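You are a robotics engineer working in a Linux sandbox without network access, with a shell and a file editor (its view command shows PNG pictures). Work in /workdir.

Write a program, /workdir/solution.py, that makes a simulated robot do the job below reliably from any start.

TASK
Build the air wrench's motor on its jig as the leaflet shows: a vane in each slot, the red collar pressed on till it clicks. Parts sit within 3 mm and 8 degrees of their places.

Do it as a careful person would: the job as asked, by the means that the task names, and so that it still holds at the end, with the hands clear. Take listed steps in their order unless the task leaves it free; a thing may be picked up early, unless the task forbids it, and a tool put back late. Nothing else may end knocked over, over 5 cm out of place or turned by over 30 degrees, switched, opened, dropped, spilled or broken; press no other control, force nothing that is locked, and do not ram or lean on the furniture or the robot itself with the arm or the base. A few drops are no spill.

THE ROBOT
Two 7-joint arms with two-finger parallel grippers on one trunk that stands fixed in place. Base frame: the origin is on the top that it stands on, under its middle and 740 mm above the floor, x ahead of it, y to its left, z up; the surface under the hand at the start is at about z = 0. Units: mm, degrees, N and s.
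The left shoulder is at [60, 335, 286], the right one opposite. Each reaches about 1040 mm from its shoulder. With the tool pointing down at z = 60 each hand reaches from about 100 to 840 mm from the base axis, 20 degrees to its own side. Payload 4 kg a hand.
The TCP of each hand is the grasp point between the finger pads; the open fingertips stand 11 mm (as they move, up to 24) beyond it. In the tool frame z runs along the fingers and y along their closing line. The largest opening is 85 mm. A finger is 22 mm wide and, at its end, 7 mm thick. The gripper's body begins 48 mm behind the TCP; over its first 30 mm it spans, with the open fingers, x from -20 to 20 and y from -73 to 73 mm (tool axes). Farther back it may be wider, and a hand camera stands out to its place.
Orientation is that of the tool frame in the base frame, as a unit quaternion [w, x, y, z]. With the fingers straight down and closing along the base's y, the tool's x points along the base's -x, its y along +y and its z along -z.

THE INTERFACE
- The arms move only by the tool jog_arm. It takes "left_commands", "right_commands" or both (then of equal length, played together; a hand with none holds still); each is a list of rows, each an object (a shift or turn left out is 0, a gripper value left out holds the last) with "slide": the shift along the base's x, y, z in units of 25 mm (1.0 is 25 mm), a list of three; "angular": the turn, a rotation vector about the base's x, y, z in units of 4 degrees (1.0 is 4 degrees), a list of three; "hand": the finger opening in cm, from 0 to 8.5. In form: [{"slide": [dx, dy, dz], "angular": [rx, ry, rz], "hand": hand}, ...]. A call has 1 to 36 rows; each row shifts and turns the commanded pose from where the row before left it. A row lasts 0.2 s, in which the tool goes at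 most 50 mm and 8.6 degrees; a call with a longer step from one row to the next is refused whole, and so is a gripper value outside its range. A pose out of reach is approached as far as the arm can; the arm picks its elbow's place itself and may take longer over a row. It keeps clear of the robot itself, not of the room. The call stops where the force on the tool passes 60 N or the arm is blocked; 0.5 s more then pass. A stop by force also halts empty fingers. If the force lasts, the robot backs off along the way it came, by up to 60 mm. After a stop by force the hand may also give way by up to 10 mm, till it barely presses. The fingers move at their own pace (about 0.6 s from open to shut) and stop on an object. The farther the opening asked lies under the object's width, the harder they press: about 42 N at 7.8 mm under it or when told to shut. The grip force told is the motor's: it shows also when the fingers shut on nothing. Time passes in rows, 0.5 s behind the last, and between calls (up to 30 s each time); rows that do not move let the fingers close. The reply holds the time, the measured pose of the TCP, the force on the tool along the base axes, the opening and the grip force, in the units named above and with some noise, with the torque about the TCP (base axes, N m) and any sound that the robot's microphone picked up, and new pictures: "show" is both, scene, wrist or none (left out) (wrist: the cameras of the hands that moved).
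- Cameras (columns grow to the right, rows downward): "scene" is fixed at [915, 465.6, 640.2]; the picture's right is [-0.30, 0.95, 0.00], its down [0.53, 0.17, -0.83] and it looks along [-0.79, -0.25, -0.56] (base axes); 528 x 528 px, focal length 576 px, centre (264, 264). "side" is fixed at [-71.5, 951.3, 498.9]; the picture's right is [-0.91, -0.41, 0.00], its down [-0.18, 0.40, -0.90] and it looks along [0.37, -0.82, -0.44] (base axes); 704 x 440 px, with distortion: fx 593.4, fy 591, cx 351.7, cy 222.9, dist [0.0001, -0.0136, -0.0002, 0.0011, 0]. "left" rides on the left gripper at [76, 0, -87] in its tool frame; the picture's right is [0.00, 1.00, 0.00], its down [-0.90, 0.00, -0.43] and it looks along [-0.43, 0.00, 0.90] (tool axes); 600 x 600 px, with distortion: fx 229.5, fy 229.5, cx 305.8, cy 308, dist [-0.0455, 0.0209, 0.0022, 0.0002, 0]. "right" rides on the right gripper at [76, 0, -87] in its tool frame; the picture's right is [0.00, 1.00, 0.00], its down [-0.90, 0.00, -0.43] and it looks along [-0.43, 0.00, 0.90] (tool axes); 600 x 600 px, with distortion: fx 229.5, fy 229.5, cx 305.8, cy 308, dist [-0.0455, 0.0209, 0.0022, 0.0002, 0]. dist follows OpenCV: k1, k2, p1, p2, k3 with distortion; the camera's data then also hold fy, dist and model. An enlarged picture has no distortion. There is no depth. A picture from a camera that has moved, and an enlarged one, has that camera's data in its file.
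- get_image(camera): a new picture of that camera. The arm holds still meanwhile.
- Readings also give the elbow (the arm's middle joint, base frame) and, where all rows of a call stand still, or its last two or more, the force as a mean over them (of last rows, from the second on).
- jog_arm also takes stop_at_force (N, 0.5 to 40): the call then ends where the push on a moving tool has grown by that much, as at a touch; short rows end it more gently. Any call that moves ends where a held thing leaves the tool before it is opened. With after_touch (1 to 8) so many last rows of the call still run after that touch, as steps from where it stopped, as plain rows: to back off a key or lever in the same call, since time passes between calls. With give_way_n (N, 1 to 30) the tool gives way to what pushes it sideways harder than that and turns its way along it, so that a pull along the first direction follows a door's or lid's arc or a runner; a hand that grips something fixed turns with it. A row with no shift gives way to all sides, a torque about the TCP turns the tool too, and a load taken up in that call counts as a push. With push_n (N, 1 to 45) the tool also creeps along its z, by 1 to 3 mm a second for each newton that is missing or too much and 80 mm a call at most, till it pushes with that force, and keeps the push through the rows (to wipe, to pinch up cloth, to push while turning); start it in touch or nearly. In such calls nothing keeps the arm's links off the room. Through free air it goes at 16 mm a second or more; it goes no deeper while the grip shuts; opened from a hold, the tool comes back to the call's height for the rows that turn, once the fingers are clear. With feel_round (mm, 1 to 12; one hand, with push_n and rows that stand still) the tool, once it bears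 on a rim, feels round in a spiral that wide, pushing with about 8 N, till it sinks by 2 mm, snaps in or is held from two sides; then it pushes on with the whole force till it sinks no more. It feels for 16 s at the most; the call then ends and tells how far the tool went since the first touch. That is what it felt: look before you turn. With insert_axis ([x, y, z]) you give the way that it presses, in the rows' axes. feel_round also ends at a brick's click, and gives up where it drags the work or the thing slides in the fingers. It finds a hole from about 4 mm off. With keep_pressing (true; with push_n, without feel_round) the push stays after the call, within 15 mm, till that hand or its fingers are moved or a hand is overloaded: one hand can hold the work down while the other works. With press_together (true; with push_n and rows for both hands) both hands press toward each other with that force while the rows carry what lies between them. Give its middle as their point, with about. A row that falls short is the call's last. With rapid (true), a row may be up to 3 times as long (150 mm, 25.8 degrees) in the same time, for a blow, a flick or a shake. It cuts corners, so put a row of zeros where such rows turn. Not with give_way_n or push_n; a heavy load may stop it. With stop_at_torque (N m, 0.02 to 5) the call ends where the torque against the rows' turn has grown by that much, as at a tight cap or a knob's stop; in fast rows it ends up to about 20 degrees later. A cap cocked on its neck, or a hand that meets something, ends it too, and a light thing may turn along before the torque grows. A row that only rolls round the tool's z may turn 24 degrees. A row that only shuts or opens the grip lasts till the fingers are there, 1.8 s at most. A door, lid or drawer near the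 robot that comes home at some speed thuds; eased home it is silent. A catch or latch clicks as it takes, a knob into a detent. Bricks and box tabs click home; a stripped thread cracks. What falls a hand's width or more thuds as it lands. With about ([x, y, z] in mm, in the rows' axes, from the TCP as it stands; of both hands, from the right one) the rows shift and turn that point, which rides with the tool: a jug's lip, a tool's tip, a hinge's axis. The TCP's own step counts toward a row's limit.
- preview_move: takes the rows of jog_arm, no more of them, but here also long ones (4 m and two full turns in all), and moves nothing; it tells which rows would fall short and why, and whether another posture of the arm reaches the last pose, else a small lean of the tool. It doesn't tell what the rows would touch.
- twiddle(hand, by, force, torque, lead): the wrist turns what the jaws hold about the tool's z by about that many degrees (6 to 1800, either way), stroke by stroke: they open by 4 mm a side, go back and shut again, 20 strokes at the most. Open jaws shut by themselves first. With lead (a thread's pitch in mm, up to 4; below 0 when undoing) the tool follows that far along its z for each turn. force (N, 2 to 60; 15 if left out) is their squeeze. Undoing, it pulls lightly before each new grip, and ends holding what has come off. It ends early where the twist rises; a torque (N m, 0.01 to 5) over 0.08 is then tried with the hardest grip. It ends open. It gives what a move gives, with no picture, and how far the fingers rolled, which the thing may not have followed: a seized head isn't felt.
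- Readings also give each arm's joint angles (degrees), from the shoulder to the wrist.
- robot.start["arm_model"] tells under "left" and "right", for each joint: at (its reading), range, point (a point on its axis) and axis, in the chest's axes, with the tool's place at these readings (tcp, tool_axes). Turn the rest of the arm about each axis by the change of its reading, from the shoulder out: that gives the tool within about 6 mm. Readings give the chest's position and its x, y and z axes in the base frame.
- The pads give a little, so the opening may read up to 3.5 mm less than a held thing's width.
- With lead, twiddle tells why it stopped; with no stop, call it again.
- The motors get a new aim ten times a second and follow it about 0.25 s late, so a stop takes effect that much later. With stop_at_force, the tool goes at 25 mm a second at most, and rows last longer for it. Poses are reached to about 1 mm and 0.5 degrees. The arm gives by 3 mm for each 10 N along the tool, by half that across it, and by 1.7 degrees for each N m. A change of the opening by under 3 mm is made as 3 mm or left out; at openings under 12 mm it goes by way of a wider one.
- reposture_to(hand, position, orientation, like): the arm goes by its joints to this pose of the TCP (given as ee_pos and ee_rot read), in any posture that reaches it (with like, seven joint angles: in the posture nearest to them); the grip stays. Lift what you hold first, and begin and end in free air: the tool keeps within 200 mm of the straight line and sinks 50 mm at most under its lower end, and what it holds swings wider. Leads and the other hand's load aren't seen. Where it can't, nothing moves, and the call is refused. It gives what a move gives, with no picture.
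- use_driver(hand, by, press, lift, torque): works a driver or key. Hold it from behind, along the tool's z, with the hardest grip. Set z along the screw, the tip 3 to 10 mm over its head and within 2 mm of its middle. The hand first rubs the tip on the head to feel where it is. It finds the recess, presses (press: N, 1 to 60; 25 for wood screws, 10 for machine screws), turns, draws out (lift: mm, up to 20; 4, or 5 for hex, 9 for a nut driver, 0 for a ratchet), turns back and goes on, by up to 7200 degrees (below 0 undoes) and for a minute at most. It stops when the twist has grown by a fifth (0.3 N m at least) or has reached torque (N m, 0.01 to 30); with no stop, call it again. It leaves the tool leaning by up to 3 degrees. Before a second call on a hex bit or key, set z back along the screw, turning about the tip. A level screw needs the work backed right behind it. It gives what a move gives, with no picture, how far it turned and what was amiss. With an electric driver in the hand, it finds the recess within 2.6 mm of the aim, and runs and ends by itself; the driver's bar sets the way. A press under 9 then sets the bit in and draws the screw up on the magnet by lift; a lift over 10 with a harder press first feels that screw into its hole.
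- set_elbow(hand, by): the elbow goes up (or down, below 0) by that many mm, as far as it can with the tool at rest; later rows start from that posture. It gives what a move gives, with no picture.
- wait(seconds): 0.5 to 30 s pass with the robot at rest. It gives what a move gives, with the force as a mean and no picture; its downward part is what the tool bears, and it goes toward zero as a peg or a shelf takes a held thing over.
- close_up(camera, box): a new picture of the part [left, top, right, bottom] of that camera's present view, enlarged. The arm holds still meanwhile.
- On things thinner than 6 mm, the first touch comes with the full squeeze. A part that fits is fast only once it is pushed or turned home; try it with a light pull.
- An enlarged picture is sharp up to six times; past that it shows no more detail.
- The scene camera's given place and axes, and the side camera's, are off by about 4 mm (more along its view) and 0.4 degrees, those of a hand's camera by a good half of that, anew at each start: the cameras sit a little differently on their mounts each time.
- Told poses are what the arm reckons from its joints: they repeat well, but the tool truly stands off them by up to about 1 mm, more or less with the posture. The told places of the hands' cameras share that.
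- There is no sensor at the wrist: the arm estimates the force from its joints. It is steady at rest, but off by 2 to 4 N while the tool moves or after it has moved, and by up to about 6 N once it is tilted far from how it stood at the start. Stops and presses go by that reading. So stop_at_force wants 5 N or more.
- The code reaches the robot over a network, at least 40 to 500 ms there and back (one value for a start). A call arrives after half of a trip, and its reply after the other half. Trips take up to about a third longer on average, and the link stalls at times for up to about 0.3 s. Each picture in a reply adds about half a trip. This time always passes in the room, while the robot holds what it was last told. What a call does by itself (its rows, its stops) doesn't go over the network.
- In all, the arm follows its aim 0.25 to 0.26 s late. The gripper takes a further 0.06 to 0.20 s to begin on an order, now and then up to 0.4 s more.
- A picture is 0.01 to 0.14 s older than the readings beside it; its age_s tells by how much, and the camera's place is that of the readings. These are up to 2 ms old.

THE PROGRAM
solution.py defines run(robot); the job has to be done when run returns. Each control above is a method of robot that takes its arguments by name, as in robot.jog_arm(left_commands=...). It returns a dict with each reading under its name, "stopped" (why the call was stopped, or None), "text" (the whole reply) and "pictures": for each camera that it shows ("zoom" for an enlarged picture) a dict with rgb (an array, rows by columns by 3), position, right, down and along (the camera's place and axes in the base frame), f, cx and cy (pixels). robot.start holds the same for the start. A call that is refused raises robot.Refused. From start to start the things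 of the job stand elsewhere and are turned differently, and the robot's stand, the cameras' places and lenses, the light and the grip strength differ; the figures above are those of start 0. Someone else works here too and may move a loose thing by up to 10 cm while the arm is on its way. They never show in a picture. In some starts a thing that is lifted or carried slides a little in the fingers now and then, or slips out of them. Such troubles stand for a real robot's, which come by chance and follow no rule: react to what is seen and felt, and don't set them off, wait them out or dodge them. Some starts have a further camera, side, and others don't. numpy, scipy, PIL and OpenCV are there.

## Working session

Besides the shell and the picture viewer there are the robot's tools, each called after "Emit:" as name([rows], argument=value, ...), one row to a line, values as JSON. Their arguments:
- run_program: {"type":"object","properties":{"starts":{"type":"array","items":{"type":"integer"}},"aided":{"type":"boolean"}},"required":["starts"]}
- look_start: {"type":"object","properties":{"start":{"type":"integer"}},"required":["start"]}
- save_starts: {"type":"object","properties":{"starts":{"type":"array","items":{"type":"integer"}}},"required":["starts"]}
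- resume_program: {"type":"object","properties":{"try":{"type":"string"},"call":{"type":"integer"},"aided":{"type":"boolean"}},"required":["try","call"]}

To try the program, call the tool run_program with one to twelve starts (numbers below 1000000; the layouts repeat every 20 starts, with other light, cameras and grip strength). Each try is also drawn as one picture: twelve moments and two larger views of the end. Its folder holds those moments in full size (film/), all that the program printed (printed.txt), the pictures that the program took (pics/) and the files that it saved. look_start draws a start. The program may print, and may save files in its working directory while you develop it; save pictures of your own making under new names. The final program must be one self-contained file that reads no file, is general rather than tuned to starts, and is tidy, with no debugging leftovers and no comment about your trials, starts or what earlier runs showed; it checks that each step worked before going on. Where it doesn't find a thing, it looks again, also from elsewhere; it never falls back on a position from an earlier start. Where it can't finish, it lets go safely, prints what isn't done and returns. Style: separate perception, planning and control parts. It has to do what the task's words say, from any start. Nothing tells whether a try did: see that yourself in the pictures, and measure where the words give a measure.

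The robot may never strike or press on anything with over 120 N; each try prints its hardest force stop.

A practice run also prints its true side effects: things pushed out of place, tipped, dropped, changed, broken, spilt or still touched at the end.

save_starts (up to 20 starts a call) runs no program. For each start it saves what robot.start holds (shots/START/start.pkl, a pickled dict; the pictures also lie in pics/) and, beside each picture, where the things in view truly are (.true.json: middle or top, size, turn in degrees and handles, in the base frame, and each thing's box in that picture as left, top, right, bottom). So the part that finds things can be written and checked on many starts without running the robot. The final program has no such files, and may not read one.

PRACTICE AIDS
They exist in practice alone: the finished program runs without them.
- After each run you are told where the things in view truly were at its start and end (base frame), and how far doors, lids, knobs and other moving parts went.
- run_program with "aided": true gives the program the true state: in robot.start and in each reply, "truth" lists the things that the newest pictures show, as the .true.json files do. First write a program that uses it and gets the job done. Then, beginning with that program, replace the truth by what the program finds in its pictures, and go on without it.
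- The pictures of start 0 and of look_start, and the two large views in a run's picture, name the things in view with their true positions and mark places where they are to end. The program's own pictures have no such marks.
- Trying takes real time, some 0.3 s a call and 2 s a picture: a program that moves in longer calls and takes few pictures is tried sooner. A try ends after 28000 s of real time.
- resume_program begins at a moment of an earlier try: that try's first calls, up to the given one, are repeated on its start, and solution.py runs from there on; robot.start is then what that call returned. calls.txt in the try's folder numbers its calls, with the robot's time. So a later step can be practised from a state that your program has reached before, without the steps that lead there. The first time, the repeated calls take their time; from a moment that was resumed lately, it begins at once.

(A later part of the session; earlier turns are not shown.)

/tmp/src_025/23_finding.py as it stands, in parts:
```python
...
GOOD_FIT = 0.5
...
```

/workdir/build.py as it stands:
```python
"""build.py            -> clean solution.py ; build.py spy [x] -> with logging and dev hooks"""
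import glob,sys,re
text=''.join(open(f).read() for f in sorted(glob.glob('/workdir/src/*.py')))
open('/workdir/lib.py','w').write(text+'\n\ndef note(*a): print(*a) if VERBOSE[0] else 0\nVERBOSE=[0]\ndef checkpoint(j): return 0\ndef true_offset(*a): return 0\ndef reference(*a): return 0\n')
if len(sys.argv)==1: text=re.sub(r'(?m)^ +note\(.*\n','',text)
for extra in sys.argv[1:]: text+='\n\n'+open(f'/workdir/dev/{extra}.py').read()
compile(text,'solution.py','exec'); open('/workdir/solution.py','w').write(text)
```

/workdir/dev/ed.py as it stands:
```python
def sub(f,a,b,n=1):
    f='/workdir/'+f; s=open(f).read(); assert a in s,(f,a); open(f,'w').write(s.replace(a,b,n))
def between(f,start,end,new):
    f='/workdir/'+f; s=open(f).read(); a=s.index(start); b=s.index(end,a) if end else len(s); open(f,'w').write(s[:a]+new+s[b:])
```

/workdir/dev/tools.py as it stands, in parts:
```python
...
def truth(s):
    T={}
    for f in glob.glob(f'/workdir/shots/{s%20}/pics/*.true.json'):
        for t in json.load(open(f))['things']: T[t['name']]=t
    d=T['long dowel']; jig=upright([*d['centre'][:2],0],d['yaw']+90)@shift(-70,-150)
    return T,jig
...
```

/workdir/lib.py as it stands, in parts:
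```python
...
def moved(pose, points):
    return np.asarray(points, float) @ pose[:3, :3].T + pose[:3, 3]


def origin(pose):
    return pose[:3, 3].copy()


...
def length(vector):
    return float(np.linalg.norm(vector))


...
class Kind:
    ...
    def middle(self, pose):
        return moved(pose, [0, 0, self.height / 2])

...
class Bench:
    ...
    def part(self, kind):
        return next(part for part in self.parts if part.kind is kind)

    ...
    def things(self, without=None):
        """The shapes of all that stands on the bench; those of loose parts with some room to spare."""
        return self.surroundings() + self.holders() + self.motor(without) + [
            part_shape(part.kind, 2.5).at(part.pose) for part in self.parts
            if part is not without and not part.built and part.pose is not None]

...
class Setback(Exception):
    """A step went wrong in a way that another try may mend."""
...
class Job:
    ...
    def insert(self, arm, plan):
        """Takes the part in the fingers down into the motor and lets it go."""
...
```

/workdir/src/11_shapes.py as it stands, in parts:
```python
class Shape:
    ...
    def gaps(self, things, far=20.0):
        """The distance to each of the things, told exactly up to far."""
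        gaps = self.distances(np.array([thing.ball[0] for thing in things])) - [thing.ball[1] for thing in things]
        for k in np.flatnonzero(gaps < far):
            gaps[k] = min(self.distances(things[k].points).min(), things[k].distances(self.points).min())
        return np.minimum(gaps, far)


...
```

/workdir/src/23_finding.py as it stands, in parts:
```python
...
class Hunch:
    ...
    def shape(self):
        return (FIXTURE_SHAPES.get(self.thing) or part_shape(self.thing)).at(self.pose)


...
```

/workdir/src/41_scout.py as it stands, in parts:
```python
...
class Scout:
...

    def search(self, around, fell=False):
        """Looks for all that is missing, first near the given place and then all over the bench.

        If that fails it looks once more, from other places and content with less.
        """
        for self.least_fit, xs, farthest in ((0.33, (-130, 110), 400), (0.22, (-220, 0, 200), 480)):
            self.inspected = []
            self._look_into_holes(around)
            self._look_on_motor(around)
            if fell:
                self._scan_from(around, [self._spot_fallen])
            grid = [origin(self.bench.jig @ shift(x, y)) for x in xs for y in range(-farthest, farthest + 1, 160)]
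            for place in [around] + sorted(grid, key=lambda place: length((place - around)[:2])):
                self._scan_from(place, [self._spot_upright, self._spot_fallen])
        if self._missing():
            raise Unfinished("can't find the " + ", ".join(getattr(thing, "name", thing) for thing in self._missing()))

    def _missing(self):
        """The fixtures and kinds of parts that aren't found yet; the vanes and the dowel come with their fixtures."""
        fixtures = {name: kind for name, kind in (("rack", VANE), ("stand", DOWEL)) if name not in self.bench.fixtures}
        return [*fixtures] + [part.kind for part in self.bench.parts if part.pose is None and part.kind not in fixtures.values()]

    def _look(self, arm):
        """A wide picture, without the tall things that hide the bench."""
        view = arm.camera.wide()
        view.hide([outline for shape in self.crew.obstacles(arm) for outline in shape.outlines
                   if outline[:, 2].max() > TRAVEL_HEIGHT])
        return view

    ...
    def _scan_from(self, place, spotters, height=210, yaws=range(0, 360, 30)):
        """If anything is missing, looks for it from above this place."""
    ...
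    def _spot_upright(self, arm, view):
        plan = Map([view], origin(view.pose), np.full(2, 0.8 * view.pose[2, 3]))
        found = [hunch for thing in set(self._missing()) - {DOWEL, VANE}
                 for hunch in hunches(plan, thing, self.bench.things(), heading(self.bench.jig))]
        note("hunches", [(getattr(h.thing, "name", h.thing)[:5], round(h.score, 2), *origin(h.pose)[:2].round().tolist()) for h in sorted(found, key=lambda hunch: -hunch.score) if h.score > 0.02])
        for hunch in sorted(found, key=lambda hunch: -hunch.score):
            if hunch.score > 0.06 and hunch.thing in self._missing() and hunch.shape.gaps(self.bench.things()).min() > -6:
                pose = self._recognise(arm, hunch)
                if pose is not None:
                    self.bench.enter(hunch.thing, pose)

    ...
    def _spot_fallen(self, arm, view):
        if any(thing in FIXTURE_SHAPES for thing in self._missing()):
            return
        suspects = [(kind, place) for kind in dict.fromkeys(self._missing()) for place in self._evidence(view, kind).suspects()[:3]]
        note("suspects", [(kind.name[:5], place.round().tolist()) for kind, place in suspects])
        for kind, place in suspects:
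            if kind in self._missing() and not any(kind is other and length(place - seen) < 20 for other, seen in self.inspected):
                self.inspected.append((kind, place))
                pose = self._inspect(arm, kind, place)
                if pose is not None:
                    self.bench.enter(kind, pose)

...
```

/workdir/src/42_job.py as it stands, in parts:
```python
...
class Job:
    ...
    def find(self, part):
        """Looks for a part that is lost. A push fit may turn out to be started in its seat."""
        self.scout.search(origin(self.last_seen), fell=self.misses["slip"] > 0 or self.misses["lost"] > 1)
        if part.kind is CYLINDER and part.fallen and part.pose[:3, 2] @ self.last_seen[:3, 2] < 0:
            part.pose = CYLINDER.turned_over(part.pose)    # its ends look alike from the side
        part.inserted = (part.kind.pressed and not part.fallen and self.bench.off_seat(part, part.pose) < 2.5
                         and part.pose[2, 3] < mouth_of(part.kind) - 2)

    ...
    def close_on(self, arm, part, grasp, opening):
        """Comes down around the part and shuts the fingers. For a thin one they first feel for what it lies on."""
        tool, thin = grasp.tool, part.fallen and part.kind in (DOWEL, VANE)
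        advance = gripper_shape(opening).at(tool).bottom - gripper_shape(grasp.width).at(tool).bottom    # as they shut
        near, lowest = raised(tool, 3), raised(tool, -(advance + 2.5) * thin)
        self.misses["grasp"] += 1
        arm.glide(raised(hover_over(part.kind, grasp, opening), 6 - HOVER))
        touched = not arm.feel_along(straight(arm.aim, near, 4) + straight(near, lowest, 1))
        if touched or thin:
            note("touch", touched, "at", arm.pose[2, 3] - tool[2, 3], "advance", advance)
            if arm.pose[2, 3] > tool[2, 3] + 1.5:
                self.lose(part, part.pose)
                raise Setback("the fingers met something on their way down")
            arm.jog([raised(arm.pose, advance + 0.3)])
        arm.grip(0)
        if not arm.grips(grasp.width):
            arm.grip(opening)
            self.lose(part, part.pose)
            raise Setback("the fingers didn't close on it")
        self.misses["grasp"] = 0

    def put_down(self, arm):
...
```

Emit:
run_program(starts=[150,151,152,153,154,155], aided=true)

```text
start 150: the program ran to its end; ended at 826 s after 466 calls; force stops 0; side effects: none; picture: runs/068_start150/film.png
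truly, at the start (base frame, mm): long dowel middle [365.0, 310.0, 54.0], turned -90.0 degrees; bronze end plate middle [179.0, 251.0, 8.0], turned 120.0 degrees; slotted rotor middle [296.0, 421.0, 40.0], turned -145.0 degrees; motor cylinder middle [348.0, 254.0, 24.0], turned -55.0 degrees; fibre vane middle [250.0, 40.0, 30.0], turned -90.0 degrees; fibre vane middle [250.0, 10.0, 30.0], turned -90.0 degrees; fibre vane middle [250.0, -20.0, 30.0], turned -90.0 degrees; fibre vane middle [250.0, -50.0, 30.0], turned -90.0 degrees; fibre vane middle [250.0, -80.0, 30.0], turned -90.0 degrees; fibre vane middle [250.0, -110.0, 30.0], turned -90.0 degrees; alloy end plate middle [308.0, -226.0, 6.0], turned -60.0 degrees; rotor bearing middle [82.0, -83.0, 4.0], turned -100.0 degrees; snap collar middle [405.0, 161.0, 5.0], turned -160.0 degrees; leaflet middle [574.0, 128.0, 133.0], turned -95.0 degrees
truly, at the end (base frame, mm): long dowel middle [318.0, 160.0, 60.0], turned -135.0 degrees; bronze end plate middle [295.0, 160.0, 38.0], turned -90.0 degrees; slotted rotor middle [295.0, 161.0, 73.0], turned 150.0 degrees; motor cylinder middle [295.0, 161.0, 66.0], turned -91.0 degrees; fibre vane middle [284.0, 167.0, 67.0], turned -30.0 degrees; fibre vane middle [285.0, 155.0, 67.0], turned 29.0 degrees; fibre vane middle [295.0, 173.0, 67.0], turned -90.0 degrees; fibre vane middle [295.0, 149.0, 67.0], turned -88.0 degrees; fibre vane middle [306.0, 167.0, 67.0], turned 30.0 degrees; fibre vane middle [305.0, 155.0, 67.0], turned -30.0 degrees; alloy end plate middle [295.0, 161.0, 95.0], turned -91.0 degrees; rotor bearing middle [295.0, 161.0, 97.0], turned -55.0 degrees; snap collar middle [295.0, 161.0, 106.0], turned -160.0 degrees
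The motor is built.

start 151: the program ran to its end; ended at 860 s after 468 calls; force stops 0; side effects: none; picture: runs/068_start151/film.png
truly, at the start (base frame, mm): long dowel middle [365.0, 310.0, 54.0], turned -90.0 degrees; bronze end plate middle [146.0, 410.0, 8.0], turned -166.0 degrees; slotted rotor middle [291.0, 263.0, 40.0], turned 126.0 degrees; motor cylinder middle [429.0, 180.0, 24.0], turned 92.0 degrees; fibre vane middle [250.0, 40.0, 30.0], turned -90.0 degrees; fibre vane middle [250.0, 10.0, 30.0], turned -90.0 degrees; fibre vane middle [250.0, -20.0, 30.0], turned -90.0 degrees; fibre vane middle [250.0, -50.0, 30.0], turned -90.0 degrees; fibre vane middle [250.0, -80.0, 30.0], turned -90.0 degrees; fibre vane middle [250.0, -110.0, 30.0], turned -90.0 degrees; alloy end plate middle [390.0, 59.0, 6.0], turned -171.0 degrees; rotor bearing middle [174.0, -80.0, 4.0], turned 42.0 degrees; snap collar middle [245.0, -215.0, 5.0], turned -98.0 degrees; leaflet middle [585.0, 174.0, 133.0], turned -90.0 degrees
truly, at the end (base frame, mm): long dowel middle [318.0, 161.0, 60.0], turned -120.0 degrees; bronze end plate middle [295.0, 160.0, 38.0], turned -90.0 degrees; slotted rotor middle [295.0, 160.0, 73.0], turned 91.0 degrees; motor cylinder middle [295.0, 161.0, 66.0], turned -89.0 degrees; fibre vane middle [285.0, 166.0, 67.0], turned -31.0 degrees; fibre vane middle [285.0, 155.0, 67.0], turned 29.0 degrees; fibre vane middle [295.0, 172.0, 67.0], turned -90.0 degrees; fibre vane middle [295.0, 149.0, 67.0], turned -89.0 degrees; fibre vane middle [306.0, 167.0, 67.0], turned 30.0 degrees; fibre vane middle [305.0, 155.0, 67.0], turned -31.0 degrees; alloy end plate middle [295.0, 161.0, 95.0], turned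 -90.0 degrees; rotor bearing middle [295.0, 161.0, 97.0], turned 87.0 degrees; snap collar middle [295.0, 160.0, 106.0], turned -68.0 degrees
The motor is built.

start 152: the program ran to its end; ended at 858 s after 589 calls; force stops 0; side effects: none; picture: runs/068_start152/film.png
truly, at the start (base frame, mm): long dowel middle [251.0, -18.0, 54.0], turned -45.0 degrees; bronze end plate middle [352.0, -46.0, 8.0], turned 177.0 degrees; slotted rotor middle [241.0, -148.0, 40.0], turned 45.0 degrees; motor cylinder middle [405.0, -138.0, 24.0], turned -175.0 degrees; fibre vane middle [361.0, -290.0, 30.0], turned -45.0 degrees; fibre vane middle [382.0, -311.0, 30.0], turned -45.0 degrees; fibre vane middle [403.0, -332.0, 30.0], turned -45.0 degrees; fibre vane middle [424.0, -354.0, 30.0], turned -45.0 degrees; fibre vane middle [445.0, -375.0, 30.0], turned -45.0 degrees; fibre vane middle [467.0, -396.0, 30.0], turned -45.0 degrees; alloy end plate middle [348.0, -522.0, 6.0], turned 167.0 degrees; rotor bearing middle [290.0, -268.0, 4.0], turned 132.0 degrees; snap collar middle [300.0, -377.0, 5.0], turned 132.0 degrees; leaflet middle [532.0, 31.0, 133.0], turned -46.0 degrees
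truly, at the end (base frame, mm): long dowel middle [324.0, -157.0, 60.0], turned -79.0 degrees; bronze end plate middle [307.0, -173.0, 38.0], turned -45.0 degrees; slotted rotor middle [307.0, -173.0, 73.0], turned 76.0 degrees; motor cylinder middle [307.0, -173.0, 66.0], turned -45.0 degrees; fibre vane middle [296.0, -176.0, 67.0], turned 15.0 degrees; fibre vane middle [304.0, -185.0, 67.0], turned 71.0 degrees; fibre vane middle [298.0, -164.0, 67.0], turned -46.0 degrees; fibre vane middle [316.0, -182.0, 67.0], turned -46.0 degrees; fibre vane middle [311.0, -161.0, 67.0], turned -101.0 degrees; fibre vane middle [318.0, -169.0, 67.0], turned 16.0 degrees; alloy end plate middle [307.0, -173.0, 95.0], turned -45.0 degrees; rotor bearing middle [307.0, -173.0, 97.0], turned 149.0 degrees; snap collar middle [307.0, -173.0, 106.0], turned 148.0 degrees; leaflet middle [532.0, 31.0, 133.0], turned -46.0 degrees
vane: it slipped out of the fingers
vane: it didn't go in
vane: it slipped out of the fingers
vane: it slipped out of the fingers
alloy end plate: it slipped out of the fingers
collar: it isn't where it was
The motor is built.

start 153: the program ran to its end; ended at 688 s after 485 calls; force stops 0; side effects: none; picture: runs/068_start153/film.png
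truly, at the start (base frame, mm): long dowel middle [365.0, 310.0, 54.0], turned -90.0 degrees; bronze end plate middle [245.0, 287.0, 8.0], turned -148.0 degrees; slotted rotor middle [231.0, 447.0, 40.0], turned -66.0 degrees; motor cylinder middle [137.0, 92.0, 24.0], turned -59.0 degrees; fibre vane middle [250.0, 40.0, 30.0], turned -90.0 degrees; fibre vane middle [250.0, 10.0, 30.0], turned -90.0 degrees; fibre vane middle [250.0, -20.0, 30.0], turned -90.0 degrees; fibre vane middle [250.0, -50.0, 30.0], turned -90.0 degrees; fibre vane middle [250.0, -80.0, 30.0], turned -90.0 degrees; fibre vane middle [250.0, -110.0, 30.0], turned -90.0 degrees; alloy end plate middle [361.0, -141.0, 6.0], turned 115.0 degrees; rotor bearing middle [389.0, 29.0, 4.0], turned -66.0 degrees; snap collar middle [144.0, 183.0, 5.0], turned 59.0 degrees; leaflet middle [583.0, 63.0, 133.0], turned -91.0 degrees
truly, at the end (base frame, mm): long dowel middle [318.0, 161.0, 60.0], turned -120.0 degrees; bronze end plate middle [295.0, 160.0, 38.0], turned -90.0 degrees; slotted rotor middle [295.0, 160.0, 73.0], turned -150.0 degrees; motor cylinder middle [295.0, 160.0, 66.0], turned -89.0 degrees; fibre vane middle [284.0, 166.0, 67.0], turned -29.0 degrees; fibre vane middle [285.0, 155.0, 67.0], turned 29.0 degrees; fibre vane middle [295.0, 172.0, 67.0], turned -90.0 degrees; fibre vane middle [295.0, 149.0, 67.0], turned -90.0 degrees; fibre vane middle [305.0, 166.0, 67.0], turned 32.0 degrees; fibre vane middle [305.0, 154.0, 67.0], turned -29.0 degrees; alloy end plate middle [295.0, 161.0, 95.0], turned -89.0 degrees; rotor bearing middle [295.0, 161.0, 97.0], turned -67.0 degrees; snap collar middle [295.0, 160.0, 106.0], turned 44.0 degrees
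vane: it slipped out of the fingers
The motor is built.

start 154: the program ran to its end; ended at 782 s after 501 calls; force stops 0; side effects: none; picture: runs/068_start154/film.png
truly, at the start (base frame, mm): long dowel middle [315.0, 160.0, 54.0], turned -90.0 degrees; bronze end plate middle [159.0, 164.0, 8.0], turned -140.0 degrees; slotted rotor middle [100.0, 12.0, 40.0], turned -116.0 degrees; motor cylinder middle [361.0, -34.0, 24.0], turned -47.0 degrees; fibre vane middle [200.0, -110.0, 30.0], turned -90.0 degrees; fibre vane middle [200.0, -140.0, 30.0], turned -90.0 degrees; fibre vane middle [200.0, -170.0, 30.0], turned -90.0 degrees; fibre vane middle [200.0, -200.0, 30.0], turned -90.0 degrees; fibre vane middle [200.0, -230.0, 30.0], turned -90.0 degrees; fibre vane middle [200.0, -260.0, 30.0], turned -90.0 degrees; alloy end plate middle [150.0, 54.0, 6.0], turned -96.0 degrees; rotor bearing middle [105.0, -214.0, 4.0], turned 165.0 degrees; snap collar middle [383.0, -325.0, 5.0], turned 45.0 degrees; leaflet middle [532.0, -81.0, 133.0], turned -88.0 degrees; tool oil tin middle [607.0, -550.0, 55.0], turned -76.0 degrees
truly, at the end (base frame, mm): long dowel middle [268.0, 10.0, 60.0], turned -91.0 degrees; bronze end plate middle [245.0, 10.0, 38.0], turned -89.0 degrees; slotted rotor middle [245.0, 10.0, 73.0], turned -151.0 degrees; motor cylinder middle [245.0, 10.0, 66.0], turned -89.0 degrees; fibre vane middle [235.0, 16.0, 67.0], turned -31.0 degrees; fibre vane middle [234.0, 4.0, 67.0], turned -150.0 degrees; fibre vane middle [245.0, 21.0, 67.0], turned -89.0 degrees; fibre vane middle [245.0, -1.0, 67.0], turned 90.0 degrees; fibre vane middle [256.0, 16.0, 67.0], turned 29.0 degrees; fibre vane middle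 [256.0, 4.0, 67.0], turned -30.0 degrees; alloy end plate middle [245.0, 10.0, 95.0], turned -91.0 degrees; rotor bearing middle [245.0, 10.0, 97.0], turned 164.0 degrees; snap collar middle [245.0, 10.0, 106.0], turned 105.0 degrees
vane: it slipped out of the fingers
The motor is built.

start 155: the program ran to its end; ended at 952 s after 845 calls; force stops 0; side effects: none; picture: runs/068_start155/film.png
truly, at the start (base frame, mm): long dowel middle [315.0, 160.0, 54.0], turned -90.0 degrees; bronze end plate middle [113.0, -119.0, 8.0], turned -99.0 degrees; slotted rotor middle [132.0, 124.0, 40.0], turned 91.0 degrees; motor cylinder middle [225.0, 207.0, 24.0], turned 35.0 degrees; fibre vane middle [200.0, -110.0, 30.0], turned -90.0 degrees; fibre vane middle [200.0, -140.0, 30.0], turned -90.0 degrees; fibre vane middle [200.0, -170.0, 30.0], turned -90.0 degrees; fibre vane middle [200.0, -200.0, 30.0], turned -90.0 degrees; fibre vane middle [200.0, -230.0, 30.0], turned -90.0 degrees; fibre vane middle [200.0, -260.0, 30.0], turned -90.0 degrees; alloy end plate middle [296.0, -208.0, 6.0], turned -114.0 degrees; rotor bearing middle [258.0, -356.0, 4.0], turned -148.0 degrees; snap collar middle [376.0, -297.0, 5.0], turned -23.0 degrees; leaflet middle [475.0, 137.0, 133.0], turned -84.0 degrees; tool oil tin middle [607.0, -550.0, 55.0], turned -76.0 degrees
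truly, at the end (base frame, mm): long dowel middle [269.0, 10.0, 60.0], turned -86.0 degrees; bronze end plate middle [245.0, 10.0, 38.0], turned -89.0 degrees; slotted rotor middle [246.0, 10.0, 73.0], turned 91.0 degrees; motor cylinder middle [246.0, 10.0, 66.0], turned -88.0 degrees; fibre vane middle [235.0, 16.0, 67.0], turned -28.0 degrees; fibre vane middle [235.0, 4.0, 67.0], turned -150.0 degrees; fibre vane middle [245.0, 22.0, 67.0], turned -89.0 degrees; fibre vane middle [246.0, -2.0, 67.0], turned -89.0 degrees; fibre vane middle [256.0, 16.0, 67.0], turned 30.0 degrees; fibre vane middle [255.0, 5.0, 67.0], turned -30.0 degrees; alloy end plate middle [246.0, 10.0, 95.0], turned -90.0 degrees; rotor bearing middle [258.0, -356.0, 4.0], turned -148.0 degrees; snap collar middle [376.0, -297.0, 5.0], turned -23.0 degrees
he left arm has no way there
the left arm has no way there
bearing: there is no way to take it
the left arm has no way there
the left arm has no way there
the left arm has no way there
the left arm has no way there
bearing: there is no way to take it
the left arm has no way there
the left arm has no way there
the left arm has no way there
the left arm has no way there
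bearing: there is no way to take it
the left arm has no way there
the left arm has no way there
the left arm has no way there
the left arm has no way there
bearing: there is no way to take it
the left arm has no way there
the left arm has no way there
the left arm has no way there
the left arm has no way there
bearing: there is no way to take it
the left arm has no way there
the left arm has no way there
the left arm has no way there
the left arm has no way there
bearing: there is no way to take it
the left arm has no way there
the left arm has no way there
the left arm has no way there
the left arm has no way there
bearing: there is no way to take it
the left arm has no way there
the left arm has no way there
the left arm has no way there
the left arm has no way there
bearing: there is no way to take it
the left arm has no way there
the left arm has no way there
the left arm has no way there
the left arm has no way there
bearing: there is no way to take it
the left arm has no way there
the left arm has no way there
the left arm has no way there
the left arm has no way there
bearing: there is no way to take it
the left arm has no way there
the left arm has no way there
the left arm has no way there
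the left arm has no way there
bearing: there is no way to take it
the left arm has no way there
the left arm has no way there
the left arm has no way there
the left arm has no way there
bearing: there is no way to take it
the left arm has no way there
the left arm has no way there
the left arm has no way there
the left arm has no way there
bearing: there is no way to take it
the left arm has no way there
the left arm has no way there
the left arm has no way there
the left arm has no way there
bearing: there is no way to take it
the left arm has no way there
the left arm has no way there
the left arm has no way there
the left arm has no way there
bearing: there is no way to take it
the left arm has no way there
the left arm has no way there
the left arm has no way there
the left arm has no way there
bearing: there is no way to take it
Stopped: the bearing won't go in.
Not built in: bearing, collar.
```

```bash
cd /workdir; head -12 runs/068_start155/printed.txt; awk '/== bearing/{f=1} f' runs/068_start155/log.txt | grep -v "pic\|close_up" | sed -e 's/dow(.*//' | cut -c1-330 | head -40; grep -i "leaflet\|recognise bear" runs/068_start155/log.txt | head -3
```

```text
cylinder: it isn't where it was
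alloy end plate: it slipped out of the fingers
bearing: there is no way to take it
the left arm has no way there
the left arm has no way there
the left arm has no way there
the left arm has no way there
bearing: there is no way to take it
the left arm has no way there
the left arm has no way there
the left arm has no way there
the left arm has no way there
== bearing 0.0 @415 cpu 48 
SETBACK there is no way to take it
== bearing 0.0 @415 cpu 49 
  #417 t626.3 l n8   [141.6, -55.0, 209.7] F [-1.3, 0.9, 0.3] g 0.1 w 67.2 q [42, 26, -51, 103, 23, 62, 49]  
  #418 t627.6 l n1  8.5 [141.6, -55.1, 209.7] F [-1.1, 0.9, 0.2] g 0.1 w 85.2 q [42, 26, -51, 103, 23, 62, 49]  
hunches [('beari', 0.06, -120.0, 4.0), ('beari', 0.05, -88.0, 106.0)]
suspects [('beari', [-132.0, -38.0, -0.0])]
  #420 preview left hand would fall short: row 21, 22, 23, 24 (row 21: the arm would meet the robot's body; short by 27.0 mm and 0.0 degrees; another posture of the arm reaches the last pose)
  #422 t632.0 l n7   [301.1, 94.4, 289.9] F [-1.3, 0.5, -0.2] g 0.0 w 85.2 q [5, 9, -44, 103, 6, 71, 65]  
  #423 t634.8 reposture_to  [301.6, 94.6, 289.6] q [43, 6, -1, 104, 0, 70, 73] 
  #424 preview left hand would fall short: row 16, 17, 18, 19, 20, 21 (row 16: the arm would meet the robot's body; short by 35.0 mm and 1.0 degrees; another posture of the arm reaches the last pose)
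  #425 preview left hand would fall short: row 20 (row 20: the arm would meet the robot's body; short by 12.0 mm and 1.0 degrees; another posture of the arm reaches the last pose)
  #427 t636.2 l n1   [301.6, 94.7, 290.7] F [-0.5, 0.1, 0.5] g 0.2 w 85.2 q [43, 6, -1, 104, 0, 71, 72]  
  #428 t637.1 reposture_to  [301.6, 94.7, 290.6] q [43, 6, -1, 104, 0, 71, 72] 
  #429 preview left hand would fall short: row 20 (row 20: the arm would meet the robot's body; short by 10.0 mm and 1.0 degrees; another posture of the arm reaches the last pose)
  #430 preview left hand would fall short: row 18, 19, 20, 21 (row 18: the arm would meet the robot's body; short by 9.0 mm and 0.0 degrees; another posture of the arm reaches the last pose)
  #432 t638.5 l n1   [301.7, 94.8, 289.5] F [-0.8, 0.9, 1.2] g 0.0 w 85.2 q [43, 6, -1, 104, 0, 70, 73]  
  #433 t639.4 reposture_to  [301.7, 94.7, 289.5] q [43, 6, -1, 104, 0, 70, 73] 
  #434 preview left hand would fall short: row 18, 19, 20, 21 (row 18: the arm would meet the robot's body; short by 7.0 mm and 0.0 degrees; another posture of the arm reaches the last pose)
  #436 t641.9 l n6   [114.5, 120.4, 210.6] F [-0.9, -0.5, 0.6] g 0.1 w 85.2 q [56, -5, -17, 131, -2, 54, 17]  
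hunches [('beari', 0.08, -11.0, -58.0), ('beari', 0.07, 41.0, -48.0)]
recognise bearing 0.07 [ 41.2  -48.46   0.  ] [ 42.77 -52.07   0.  ] 0 fit 0.54 colours 0.1
suspects []
SETBACK there is no way to take it
== bearing 0.0 @438 cpu 51 
  #440 t645.7 l n8   [141.7, -55.8, 210.4] F [-1.2, -0.3, 0.8] g 0.0 w 85.2 q [61, 20, -23, 103, 9, 59, 63]  
hunches [('beari', 0.05, -99.0, 119.0), ('beari', 0.05, -129.0, -5.0)]
suspects [('beari', [-132.0, -37.0, -0.0])]
  #442 preview left hand would fall short: row 21, 22, 23, 24 (row 21: the arm would meet the robot's body; short by 25.0 mm and 0.0 degrees; another posture of the arm reaches the last pose)
  #444 t649.9 l n7   [300.9, 95.5, 290.4] F [-1.5, 0.0, 1.0] g 0.0 w 85.2 q [35, 6, -10, 104, 1, 70, 71]  
  #445 t651.1 reposture_to  [301.2, 95.3, 290.5] q [38, 6, -7, 104, 1, 70, 71] 
  #446 preview left hand would fall short: row 16, 17, 18, 19, 20, 21 (row 16: the arm would meet the robot's body; short by 35.0 mm and 1.0 degrees; another posture of the arm reaches the last pose)
  #447 preview left hand would fall short: row 20 (row 20: the arm would meet the robot's body; short by 10.0 mm and 1.0 degrees; another posture of the arm reaches the last pose)
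  #449 t652.6 l n1   [302.1, 94.2, 289.3] F [-1.3, -0.2, 1.1] g 0.1 w 85.2 q [43, 6, -1, 104, 0, 70, 72]  
  #450 t653.5 reposture_to  [302.2, 94.3, 289.3] q [43, 6, -1, 104, 0, 70, 72] 
  #451 preview left hand would fall short: row 20 (row 20: the arm would meet the robot's body; short by 10.0 mm and 1.0 degrees; another posture of the arm reaches the last pose)
  #452 preview left hand would fall short: row 18, 19, 20, 21 (row 18: the arm would meet the robot's body; short by 9.0 mm and 0.0 degrees; another posture of the arm reaches the last pose)
  #454 t655.0 l n1   [301.4, 95.4, 290.9] F [-1.5, 0.4, 0.5] g 0.1 w 85.2 q [43, 6, -1, 104, 0, 71, 72]  
  #455 t655.9 reposture_to  [301.5, 95.1, 290.7] q [43, 6, -1, 104, 0, 71, 72] 
  #456 preview left hand would fall short: row 18, 19, 20, 21 (row 18: the arm would meet the robot's body; short by 8.0 mm and 0.0 degrees; another posture of the arm reaches the last pose)
leaflet 0.71 [472.35 143.08   0.  ] 6.14
recognise bearing 0.07 [-37.4  -56.28   0.  ] [-27.44 -53.16   0.  ] 0 fit 0.6 colours 0.06
recognise bearing 0.07 [ 41.2  -48.46   0.  ] [ 42.77 -52.07   0.  ] 0 fit 0.54 colours 0.1
```

```bash
cd /workdir && grep -n "def recognise" -A28 src/23_finding.py; cat > dev/recog_stats.py <<'E'
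import sys,re; sys.path.insert(0,'/workdir/dev')
from tools import *
from collections import defaultdict
N={'bronze end plate':'bronze end plate','rotor':'slotted rotor','cylinder':'motor cylinder','alloy end plate':'alloy end plate','bearing':'rotor bearing','collar':'snap collar'}
D=defaultdict(list)
for f in sorted(glob.glob('/workdir/runs/*/log.txt')):
    run=f.split('/')[-2]
    if int(run[:3])<35: continue
    s=int(run.split('start')[1].split('_')[0]); T,jig=truth(s); begun=False
    for l in open(f):
        begun|=l.startswith('==')
        m=re.match(r'recognise (.*?) (-?[\d.]+) \[(.*?)\] \[(.*?)\] (\S+) fit (\S+) colours (\S+)',l)
        if not m or begun: continue
        k=m[1]; p=np.array(m[4].split(),float)
        c={'jig':origin(jig),'rack':moved(jig,[-45,-195,0]),'stand':moved(jig,[70,180,0])}.get(k)
        if c is None: c=T[N[k]]['centre']
        D[k,bool(length((p-c)[:2])<12)].append((float(m[2]),float(m[6]),float(m[7]),run))
for key in sorted(D):
    a=np.array([x[:3] for x in D[key]])
    if key[1]: print(key,len(a),'lowest score',np.sort(a[:,0])[:4],'fit',np.sort(a[:,1])[:4],'col',np.sort(a[:,2])[:5])
    else: print(key,len(a),[x for x in sorted(D[key],key=lambda x:-x[1]*max(x[2],0))[:4]])
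E
python3 dev/recog_stats.py
```

```text
37:def recognise(view, hunch, screens=()):
38-    """The thing's exact pose if the enlarged picture bears the hunch out, else None."""
39-    thing = hunch.thing
40-    turns = EITHER_WAY if thing in FIXTURE_SHAPES else any_turns(thing)
41-    pose, fit = measure_jig(view, hunch.pose, turns, screens) if thing == "jig" else measure(view, thing, hunch.pose, 10, turns, screens)
42-    pose = upright([*origin(pose)[:2], 0], heading(pose))
43-    colours = likeness(view, PATTERNS[thing], pose)
44-    note("recognise", getattr(thing, "name", thing), round(hunch.score, 3), origin(hunch.pose), origin(pose), round(heading(pose)), "fit", round(fit, 2), "colours", round(colours, 3))
45-    return pose if fit > GOOD_FIT and colours > 0.05 else None
('alloy end plate', False) 51 [(0.33, 0.35, 0.59, '068_start152'), (0.07, 0.23, 0.23, '035_start8'), (0.12, 0.19, 0.11, '037_start12'), (0.12, 0.17, 0.11, '055_start12')]
('alloy end plate', True) 61 lowest score [0.29 0.29 0.32 0.33] fit [0.76 0.77 0.79 0.79] col [0.15 0.26 0.62 0.66 0.69]
('bearing', False) 18 [(0.1, 0.54, 0.12, '054_start15'), (0.09, 0.44, 0.1, '037_start15'), (0.11, 0.35, 0.12, '056_start16'), (0.07, 0.6, 0.06, '068_start155')]
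('bearing', True) 64 lowest score [0.28 0.32 0.33 0.49] fit [0.21 0.28 0.3  0.51] col [0.2  0.22 0.31 0.73 0.78]
('bronze end plate', False) 5 [(0.33, 0.17, 0.54, '054_start15'), (0.07, 0.08, 0.23, '068_start155'), (0.13, 0.11, 0.13, '063_start125'), (0.12, 0.1, 0.12, '035_start5')]
('bronze end plate', True) 69 lowest score [0.26 0.28 0.29 0.32] fit [0.19 0.19 0.39 0.47] col [0.22 0.23 0.25 0.48 0.48]
('collar', True) 73 lowest score [0.08 0.13 0.17 0.17] fit [0.28 0.37 0.4  0.41] col [0.29 0.6  0.61 0.61 0.63]
('cylinder', False) 14 [(0.17, 0.31, 0.32, '035_start8'), (0.38, 0.23, 0.38, '037_start17'), (0.37, 0.23, 0.36, '068_start152'), (0.14, 0.24, 0.34, '050_start8')]
('cylinder', True) 82 lowest score [0.09 0.1  0.1  0.11] fit [0.18 0.19 0.19 0.19] col [0.   0.01 0.04 0.07 0.08]
('jig', True) 68 lowest score [0.68 0.68 0.73 0.73] fit [0.82 0.87 0.88 0.89] col [0.63 0.66 0.66 0.69 0.7 ]
('rack', True) 60 lowest score [0.51 0.54 0.55 0.56] fit [0.67 0.68 0.68 0.68] col [0.72 0.75 0.76 0.86 0.86]
('rotor', False) 61 [(0.41, 0.45, 0.37, '066_start158'), (0.34, 0.42, 0.35, '066_start158'), (0.32, 0.38, 0.35, '056_start18'), (0.33, 0.35, 0.33, '037_start18')]
('rotor', True) 61 lowest score [0.06 0.07 0.12 0.18] fit [0.57 0.63 0.66 0.66] col [0.02 0.04 0.1  0.1  0.18]
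('stand', False) 3 [(0.11, 0.13, 0.1, '036_start12'), (0.1, 0.09, 0.1, '036_start12'), (0.11, 0.06, 0.08, '036_start12')]
('stand', True) 66 lowest score [0.34 0.34 0.35 0.38] fit [0.42 0.46 0.58 0.58] col [0.37 0.39 0.39 0.42 0.61]
```

```bash
cd /workdir && cat >> dev/recog_stats.py <<'E'
print()
for key in sorted(D):
    if key[1]: print(key[0],[(x[0],x[1],x[2],x[3][4:]) for x in D[key] if x[1]>.45 and x[1]*x[2]<.3])
E
python3 dev/recog_stats.py | sed -n '/^$/,$p'; grep -n "GOOD_FIT =" src/*.py; grep -n "def likeness" -A22 src/2*.py; sed -n 1,36p src/23_finding.py
```

```text
alloy end plate [(0.34, 0.84, 0.15, 'start6'), (0.34, 0.8, 0.26, 'start6')]
bearing []
bronze end plate [(0.29, 0.99, 0.25, 'start12'), (0.28, 1.0, 0.22, 'start12'), (0.26, 1.0, 0.23, 'start12')]
collar [(0.18, 0.47, 0.63, 'start6')]
cylinder [(0.38, 0.54, 0.35, 'start5'), (0.3, 0.65, 0.39, 'start7'), (0.17, 0.7, 0.42, 'start8'), (0.37, 0.5, 0.54, 'start9'), (0.38, 0.61, 0.36, 'start9'), (0.2, 0.81, 0.04, 'start10'), (0.23, 0.61, 0.39, 'start10'), (0.16, 0.67, 0.01, 'start11'), (0.3, 0.78, 0.35, 'start11'), (0.42, 0.73, 0.32, 'start13'), (0.35, 0.76, 0.21, 'start14'), (0.4, 0.76, 0.2, 'start18'), (0.4, 0.61, 0.2, 'start18'), (0.21, 0.64, 0.18, 'start1'), (0.18, 0.54, 0.32, 'start2'), (0.29, 0.67, 0.39, 'start7'), (0.17, 0.52, 0.49, 'start2'), (0.21, 0.65, 0.2, 'start1'), (0.29, 0.56, 0.36, 'start11'), (0.29, 0.66, 0.39, 'start7'), (0.17, 0.57, 0.28, 'start8'), (0.35, 0.64, 0.44, 'start17'), (0.19, 0.47, 0.1, 'start10'), (0.3, 0.81, 0.35, 'start12'), (0.41, 0.69, 0.33, 'start13'), (0.38, 0.59, 0.35, 'start5'), (0.38, 0.51, 0.55, 'start9'), (0.39, 0.6, 0.21, 'start18'), (0.42, 0.59, 0.46, 'start118'), (0.2, 0.63, 0.35, 'start121'), (0.28, 0.68, 0.25, 'start124'), (0.31, 0.65, 0.39, 'start147'), (0.3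, 0.53, 0.46, 'start148'), (0.16, 0.68, 0.08, 'start151'), (0.13, 0.7, 0.0, 'start152'), (0.39, 0.67, 0.34, 'start153'), (0.28, 0.7, 0.33, 'start154')]
jig []
rack []
rotor [(0.18, 0.69, 0.04, 'start2'), (0.07, 0.66, 0.1, 'start2'), (0.21, 0.68, 0.02, 'start2'), (0.12, 0.57, 0.1, 'start2'), (0.56, 0.68, 0.44, 'start17'), (0.06, 0.7, 0.18, 'start142')]
stand [(0.34, 0.62, 0.39, 'start10')]
src/22_edges.py:215:GOOD_FIT = 0.5
src/21_patterns.py:60:def likeness(view, pattern, pose):
src/21_patterns.py-61-    """How well the colours around the pose agree with the pattern (0 to 1)."""
src/21_patterns.py-62-    score = 1.0
src/21_patterns.py-63-    for patch in pattern:
src/21_patterns.py-64-        pixels = view.project(moved(pose, np.column_stack([patch.spots, np.full(len(patch.spots), patch.z)])))
src/21_patterns.py-65-        share = View.sample(view.colours[patch.colour.lstrip("-")], pixels).mean()
src/21_patterns.py-66-        score *= float(np.clip(1 - share if patch.colour[0] == "-" else share, 0, 1)) ** patch.weight
src/21_patterns.py-67-    return score
src/21_patterns.py-68-
src/21_patterns.py-69-
src/21_patterns.py-70-class Map:
src/21_patterns.py-71-    """Pictures redrawn as a plan of part of the bench, in which patterns are looked for."""
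src/21_patterns.py-72-
src/21_patterns.py-73-    def __init__(self, views, middle, half, cell=2.0, unseen=0.0):
src/21_patterns.py-74-        self.views, self.cell, self.unseen = views, cell, unseen
src/21_patterns.py-75-        ticks = [middle[k] + np.arange(-half[k], half[k] + cell / 2, cell) for k in (0, 1)]
src/21_patterns.py-76-        self.grid = np.stack(np.meshgrid(*ticks), axis=-1)
src/21_patterns.py-77-        self._levels, self._layers = {}, {}
src/21_patterns.py-78-
src/21_patterns.py-79-    def _level(self, z):
src/21_patterns.py-80-        """For each view: where it shows the cells at this height, and how well."""
src/21_patterns.py-81-        if z not in self._levels:
src/21_patterns.py-82-            points = np.dstack([self.grid, np.full(self.grid.shape[:2], z)])


# ======================================================================================
# Perception: from hunches in a wide picture to things recognised in an enlarged one
# ======================================================================================

EITHER_WAY = np.r_[-9:10:1.5, 171:190:1.5]


@dataclass
class Hunch:
    """A place where the colours suggest a thing that stands upright: a fixture's name or a kind of part."""
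    thing: object
    pose: np.ndarray
    score: float = 0.0

    @property
    def shape(self):
        return (FIXTURE_SHAPES.get(self.thing) or part_shape(self.thing)).at(self.pose)


def hunches(plan, thing, known, square_to=None):
    """The likeliest places for the thing on a map, clear of the known shapes, best first.

    A fixture stands square to the heading square_to, if that is given.
    """
    def allowed(grid):
        coarse = grid[::4, ::4]
        points = np.column_stack([coarse.reshape(-1, 2), np.full(coarse[..., 0].size, 4.0)])
        free = np.min([shape.distances(points) for shape in known], axis=0).reshape(coarse.shape[:2]) > 3
        return np.repeat(np.repeat(free, 4, axis=0), 4, axis=1)[:grid.shape[0], :grid.shape[1]]

    yaws = (0,) if thing not in FIXTURE_SHAPES else range(0, 180, 5) if square_to is None else (square_to, square_to + 90)
    return [Hunch(thing, pose, score) for score, pose in plan.find(PATTERNS[thing], yaws, allowed=allowed, count=2, spacing=40)]
```

```bash
cd /workdir && python3 - <<'E'
import sys; sys.path.insert(0,'dev')
from ed import *
sub('src/23_finding.py','''    return pose if fit > GOOD_FIT and colours > 0.05 else None''','''    return pose if fit > GOOD_FIT and colours > max(0.05, 0.32 - hunch.score) else None''')
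sub('src/41_scout.py','''    def search(self, around, fell=False):
        """Looks for all that is missing, first near the given place and then all over the bench.

        If that fails it looks once more, from other places and content with less.
        """
        for self.least_fit, xs, farthest in ((0.33, (-130, 110), 400), (0.22, (-220, 0, 200), 480)):
            self.inspected = []
''','''    def search(self, around, fell=False, mistaken=False):
        """Looks for all that is missing, first near the given place and then all over the bench.

        If that fails it looks once more, from other places and content with less. Till then it
        passes over what is at the very place, if that may have been mistaken for the part.
        """
        self.inspected = [(kind, around) for kind in self._missing() if mistaken]
        for self.least_fit, xs, farthest in ((0.33, (-130, 110), 400), (0.22, (-220, 0, 200), 480)):
''')
sub('src/41_scout.py','''                self._scan_from(place, [self._spot_upright, self._spot_fallen])
        if self._missing():''','''                self._scan_from(place, [self._spot_upright, self._spot_fallen])
            self.inspected = []
        if self._missing():''')
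sub('src/41_scout.py','''    def _look(self, arm):''','''    def _worth_a_look(self, thing, place):
        return thing in self._missing() and not any(thing is other and length((place - seen)[:2]) < 20 for other, seen in self.inspected)

    def _look(self, arm):''')
sub('src/41_scout.py','''            if hunch.score > 0.06 and hunch.thing in self._missing() and hunch.shape.gaps(self.bench.things()).min() > -6:''','''            if (hunch.score > 0.06 and self._worth_a_look(hunch.thing, origin(hunch.pose))
                    and hunch.shape.gaps(self.bench.things()).min() > -6):''')
sub('src/41_scout.py','''            if kind in self._missing() and not any(kind is other and length(place - seen) < 20 for other, seen in self.inspected):''','''            if self._worth_a_look(kind, place):''')
sub('src/42_job.py','''        self.scout.search(origin(self.last_seen), fell=self.misses["slip"] > 0 or self.misses["lost"] > 1)
''','''        self.misses["search"] += 1
        self.scout.search(part.kind.middle(self.last_seen), fell=self.misses["slip"] > 0 or self.misses["lost"] > 1,
                          mistaken=self.misses["search"] % 4 == 0)
''')
sub('src/42_job.py','''            raise Setback("the fingers didn't close on it")
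        self.misses["grasp"] = 0
''','''            raise Setback("the fingers didn't close on it")
        self.misses["grasp"] = self.misses["search"] = 0
''')
E
grep -n "def suspects" -A24 src/24_fallen.py; grep -n "def middle" -A4 src/11_shapes.py; ./res.sh 068_start155 415
```

```text
30:    def suspects(self):
31-        """The places of blobs that nothing known accounts for and that could be the part, likeliest first."""
32-        count, labels = cv2.connectedComponents(cv2.morphologyEx(np.uint8(self.votes > 0.2), cv2.MORPH_CLOSE, np.ones((3, 3))))
33-        depths = (self.hits - origin(self.view.pose)) @ self.view.pose[:3, 2]
34-        areas = (self.stride / self.view.focal[0]) ** 2 * depths ** 3 / self.ranges
35-        found = []
36-        for blob in (labels == label for label in range(1, count)):
37-            size = areas[blob].sum() / outside_of(self.kind)[2]
38-            if 0.12 < size < 4 and np.median(self.ranges[blob]) < 1.47 * self.view.pose[2, 3]:
39-                inner, outer = (cv2.dilate(np.uint8(blob), np.ones((span, span))) for span in (5, 9))
40-                if self.expected[outer > inner].mean() > 0.7:
41-                    found.append((abs(np.log(size)), np.median(self.hits[blob], axis=0)))
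42-        return [place for _, place in sorted(found, key=lambda each: each[0])]
43-
44-    def votes_at(self, points, blur):
45-        """The votes for these points, spread over blur mm, and whether the camera sees the points."""
46-        sigma = blur * self.view.pixels_per_mm(points.reshape(-1, 3)[0]) / self.stride
47-        pixels, votes = self.view.project(points), cv2.dilate(self.votes, np.ones((2 * int(0.7 * sigma) + 1,) * 2))
48-        layers = View.sample(np.dstack([cv2.GaussianBlur(votes, (0, 0), sigma), self.ranges]), pixels / self.stride)
49-        seen = np.linalg.norm(points - origin(self.view.pose), axis=-1) < layers[..., 1] + 3
50-        return layers[..., 0], seen & self.view.shows(pixels)
51-
52-    def weigh(self, spots, normals, blur):
53-        """For each way that the part might lie: the votes within its silhouette, and how much of that is seen."""
54-        toward = origin(self.view.pose) - spots.mean(axis=1)
```

Emit:
resume_program(try="068_start155", call=415, aided=true)

```text
start 155: the program ran to its end; ended at 758 s after 104 calls; force stops 0; side effects: none; picture: runs/069_start155/film.png
truly, at the start (base frame, mm): long dowel middle [315.0, 160.0, 54.0], turned -90.0 degrees; bronze end plate middle [113.0, -119.0, 8.0], turned -99.0 degrees; slotted rotor middle [132.0, 124.0, 40.0], turned 91.0 degrees; motor cylinder middle [225.0, 207.0, 24.0], turned 35.0 degrees; fibre vane middle [200.0, -110.0, 30.0], turned -90.0 degrees; fibre vane middle [200.0, -140.0, 30.0], turned -90.0 degrees; fibre vane middle [200.0, -170.0, 30.0], turned -90.0 degrees; fibre vane middle [200.0, -200.0, 30.0], turned -90.0 degrees; fibre vane middle [200.0, -230.0, 30.0], turned -90.0 degrees; fibre vane middle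 [200.0, -260.0, 30.0], turned -90.0 degrees; alloy end plate middle [296.0, -208.0, 6.0], turned -114.0 degrees; rotor bearing middle [258.0, -356.0, 4.0], turned -148.0 degrees; snap collar middle [376.0, -297.0, 5.0], turned -23.0 degrees; leaflet middle [475.0, 137.0, 133.0], turned -84.0 degrees; tool oil tin middle [607.0, -550.0, 55.0], turned -76.0 degrees
truly, at the end (base frame, mm): long dowel middle [268.0, 10.0, 60.0], turned -86.0 degrees; bronze end plate middle [245.0, 10.0, 38.0], turned -89.0 degrees; slotted rotor middle [245.0, 10.0, 73.0], turned 91.0 degrees; motor cylinder middle [246.0, 10.0, 66.0], turned -89.0 degrees; fibre vane middle [235.0, 16.0, 67.0], turned -29.0 degrees; fibre vane middle [235.0, 4.0, 67.0], turned -150.0 degrees; fibre vane middle [245.0, 22.0, 67.0], turned -89.0 degrees; fibre vane middle [246.0, -2.0, 67.0], turned -89.0 degrees; fibre vane middle [256.0, 16.0, 67.0], turned 30.0 degrees; fibre vane middle [255.0, 5.0, 67.0], turned -30.0 degrees; alloy end plate middle [245.0, 11.0, 95.0], turned -89.0 degrees; rotor bearing middle [245.0, 10.0, 97.0], turned -74.0 degrees; snap collar middle [245.0, 10.0, 106.0], turned -22.0 degrees
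the left arm has no way there
the left arm has no way there
the left arm has no way there
the left arm has no way there
```

```bash
cd /workdir; python3 build.py spy
```

```text
(no output)
```

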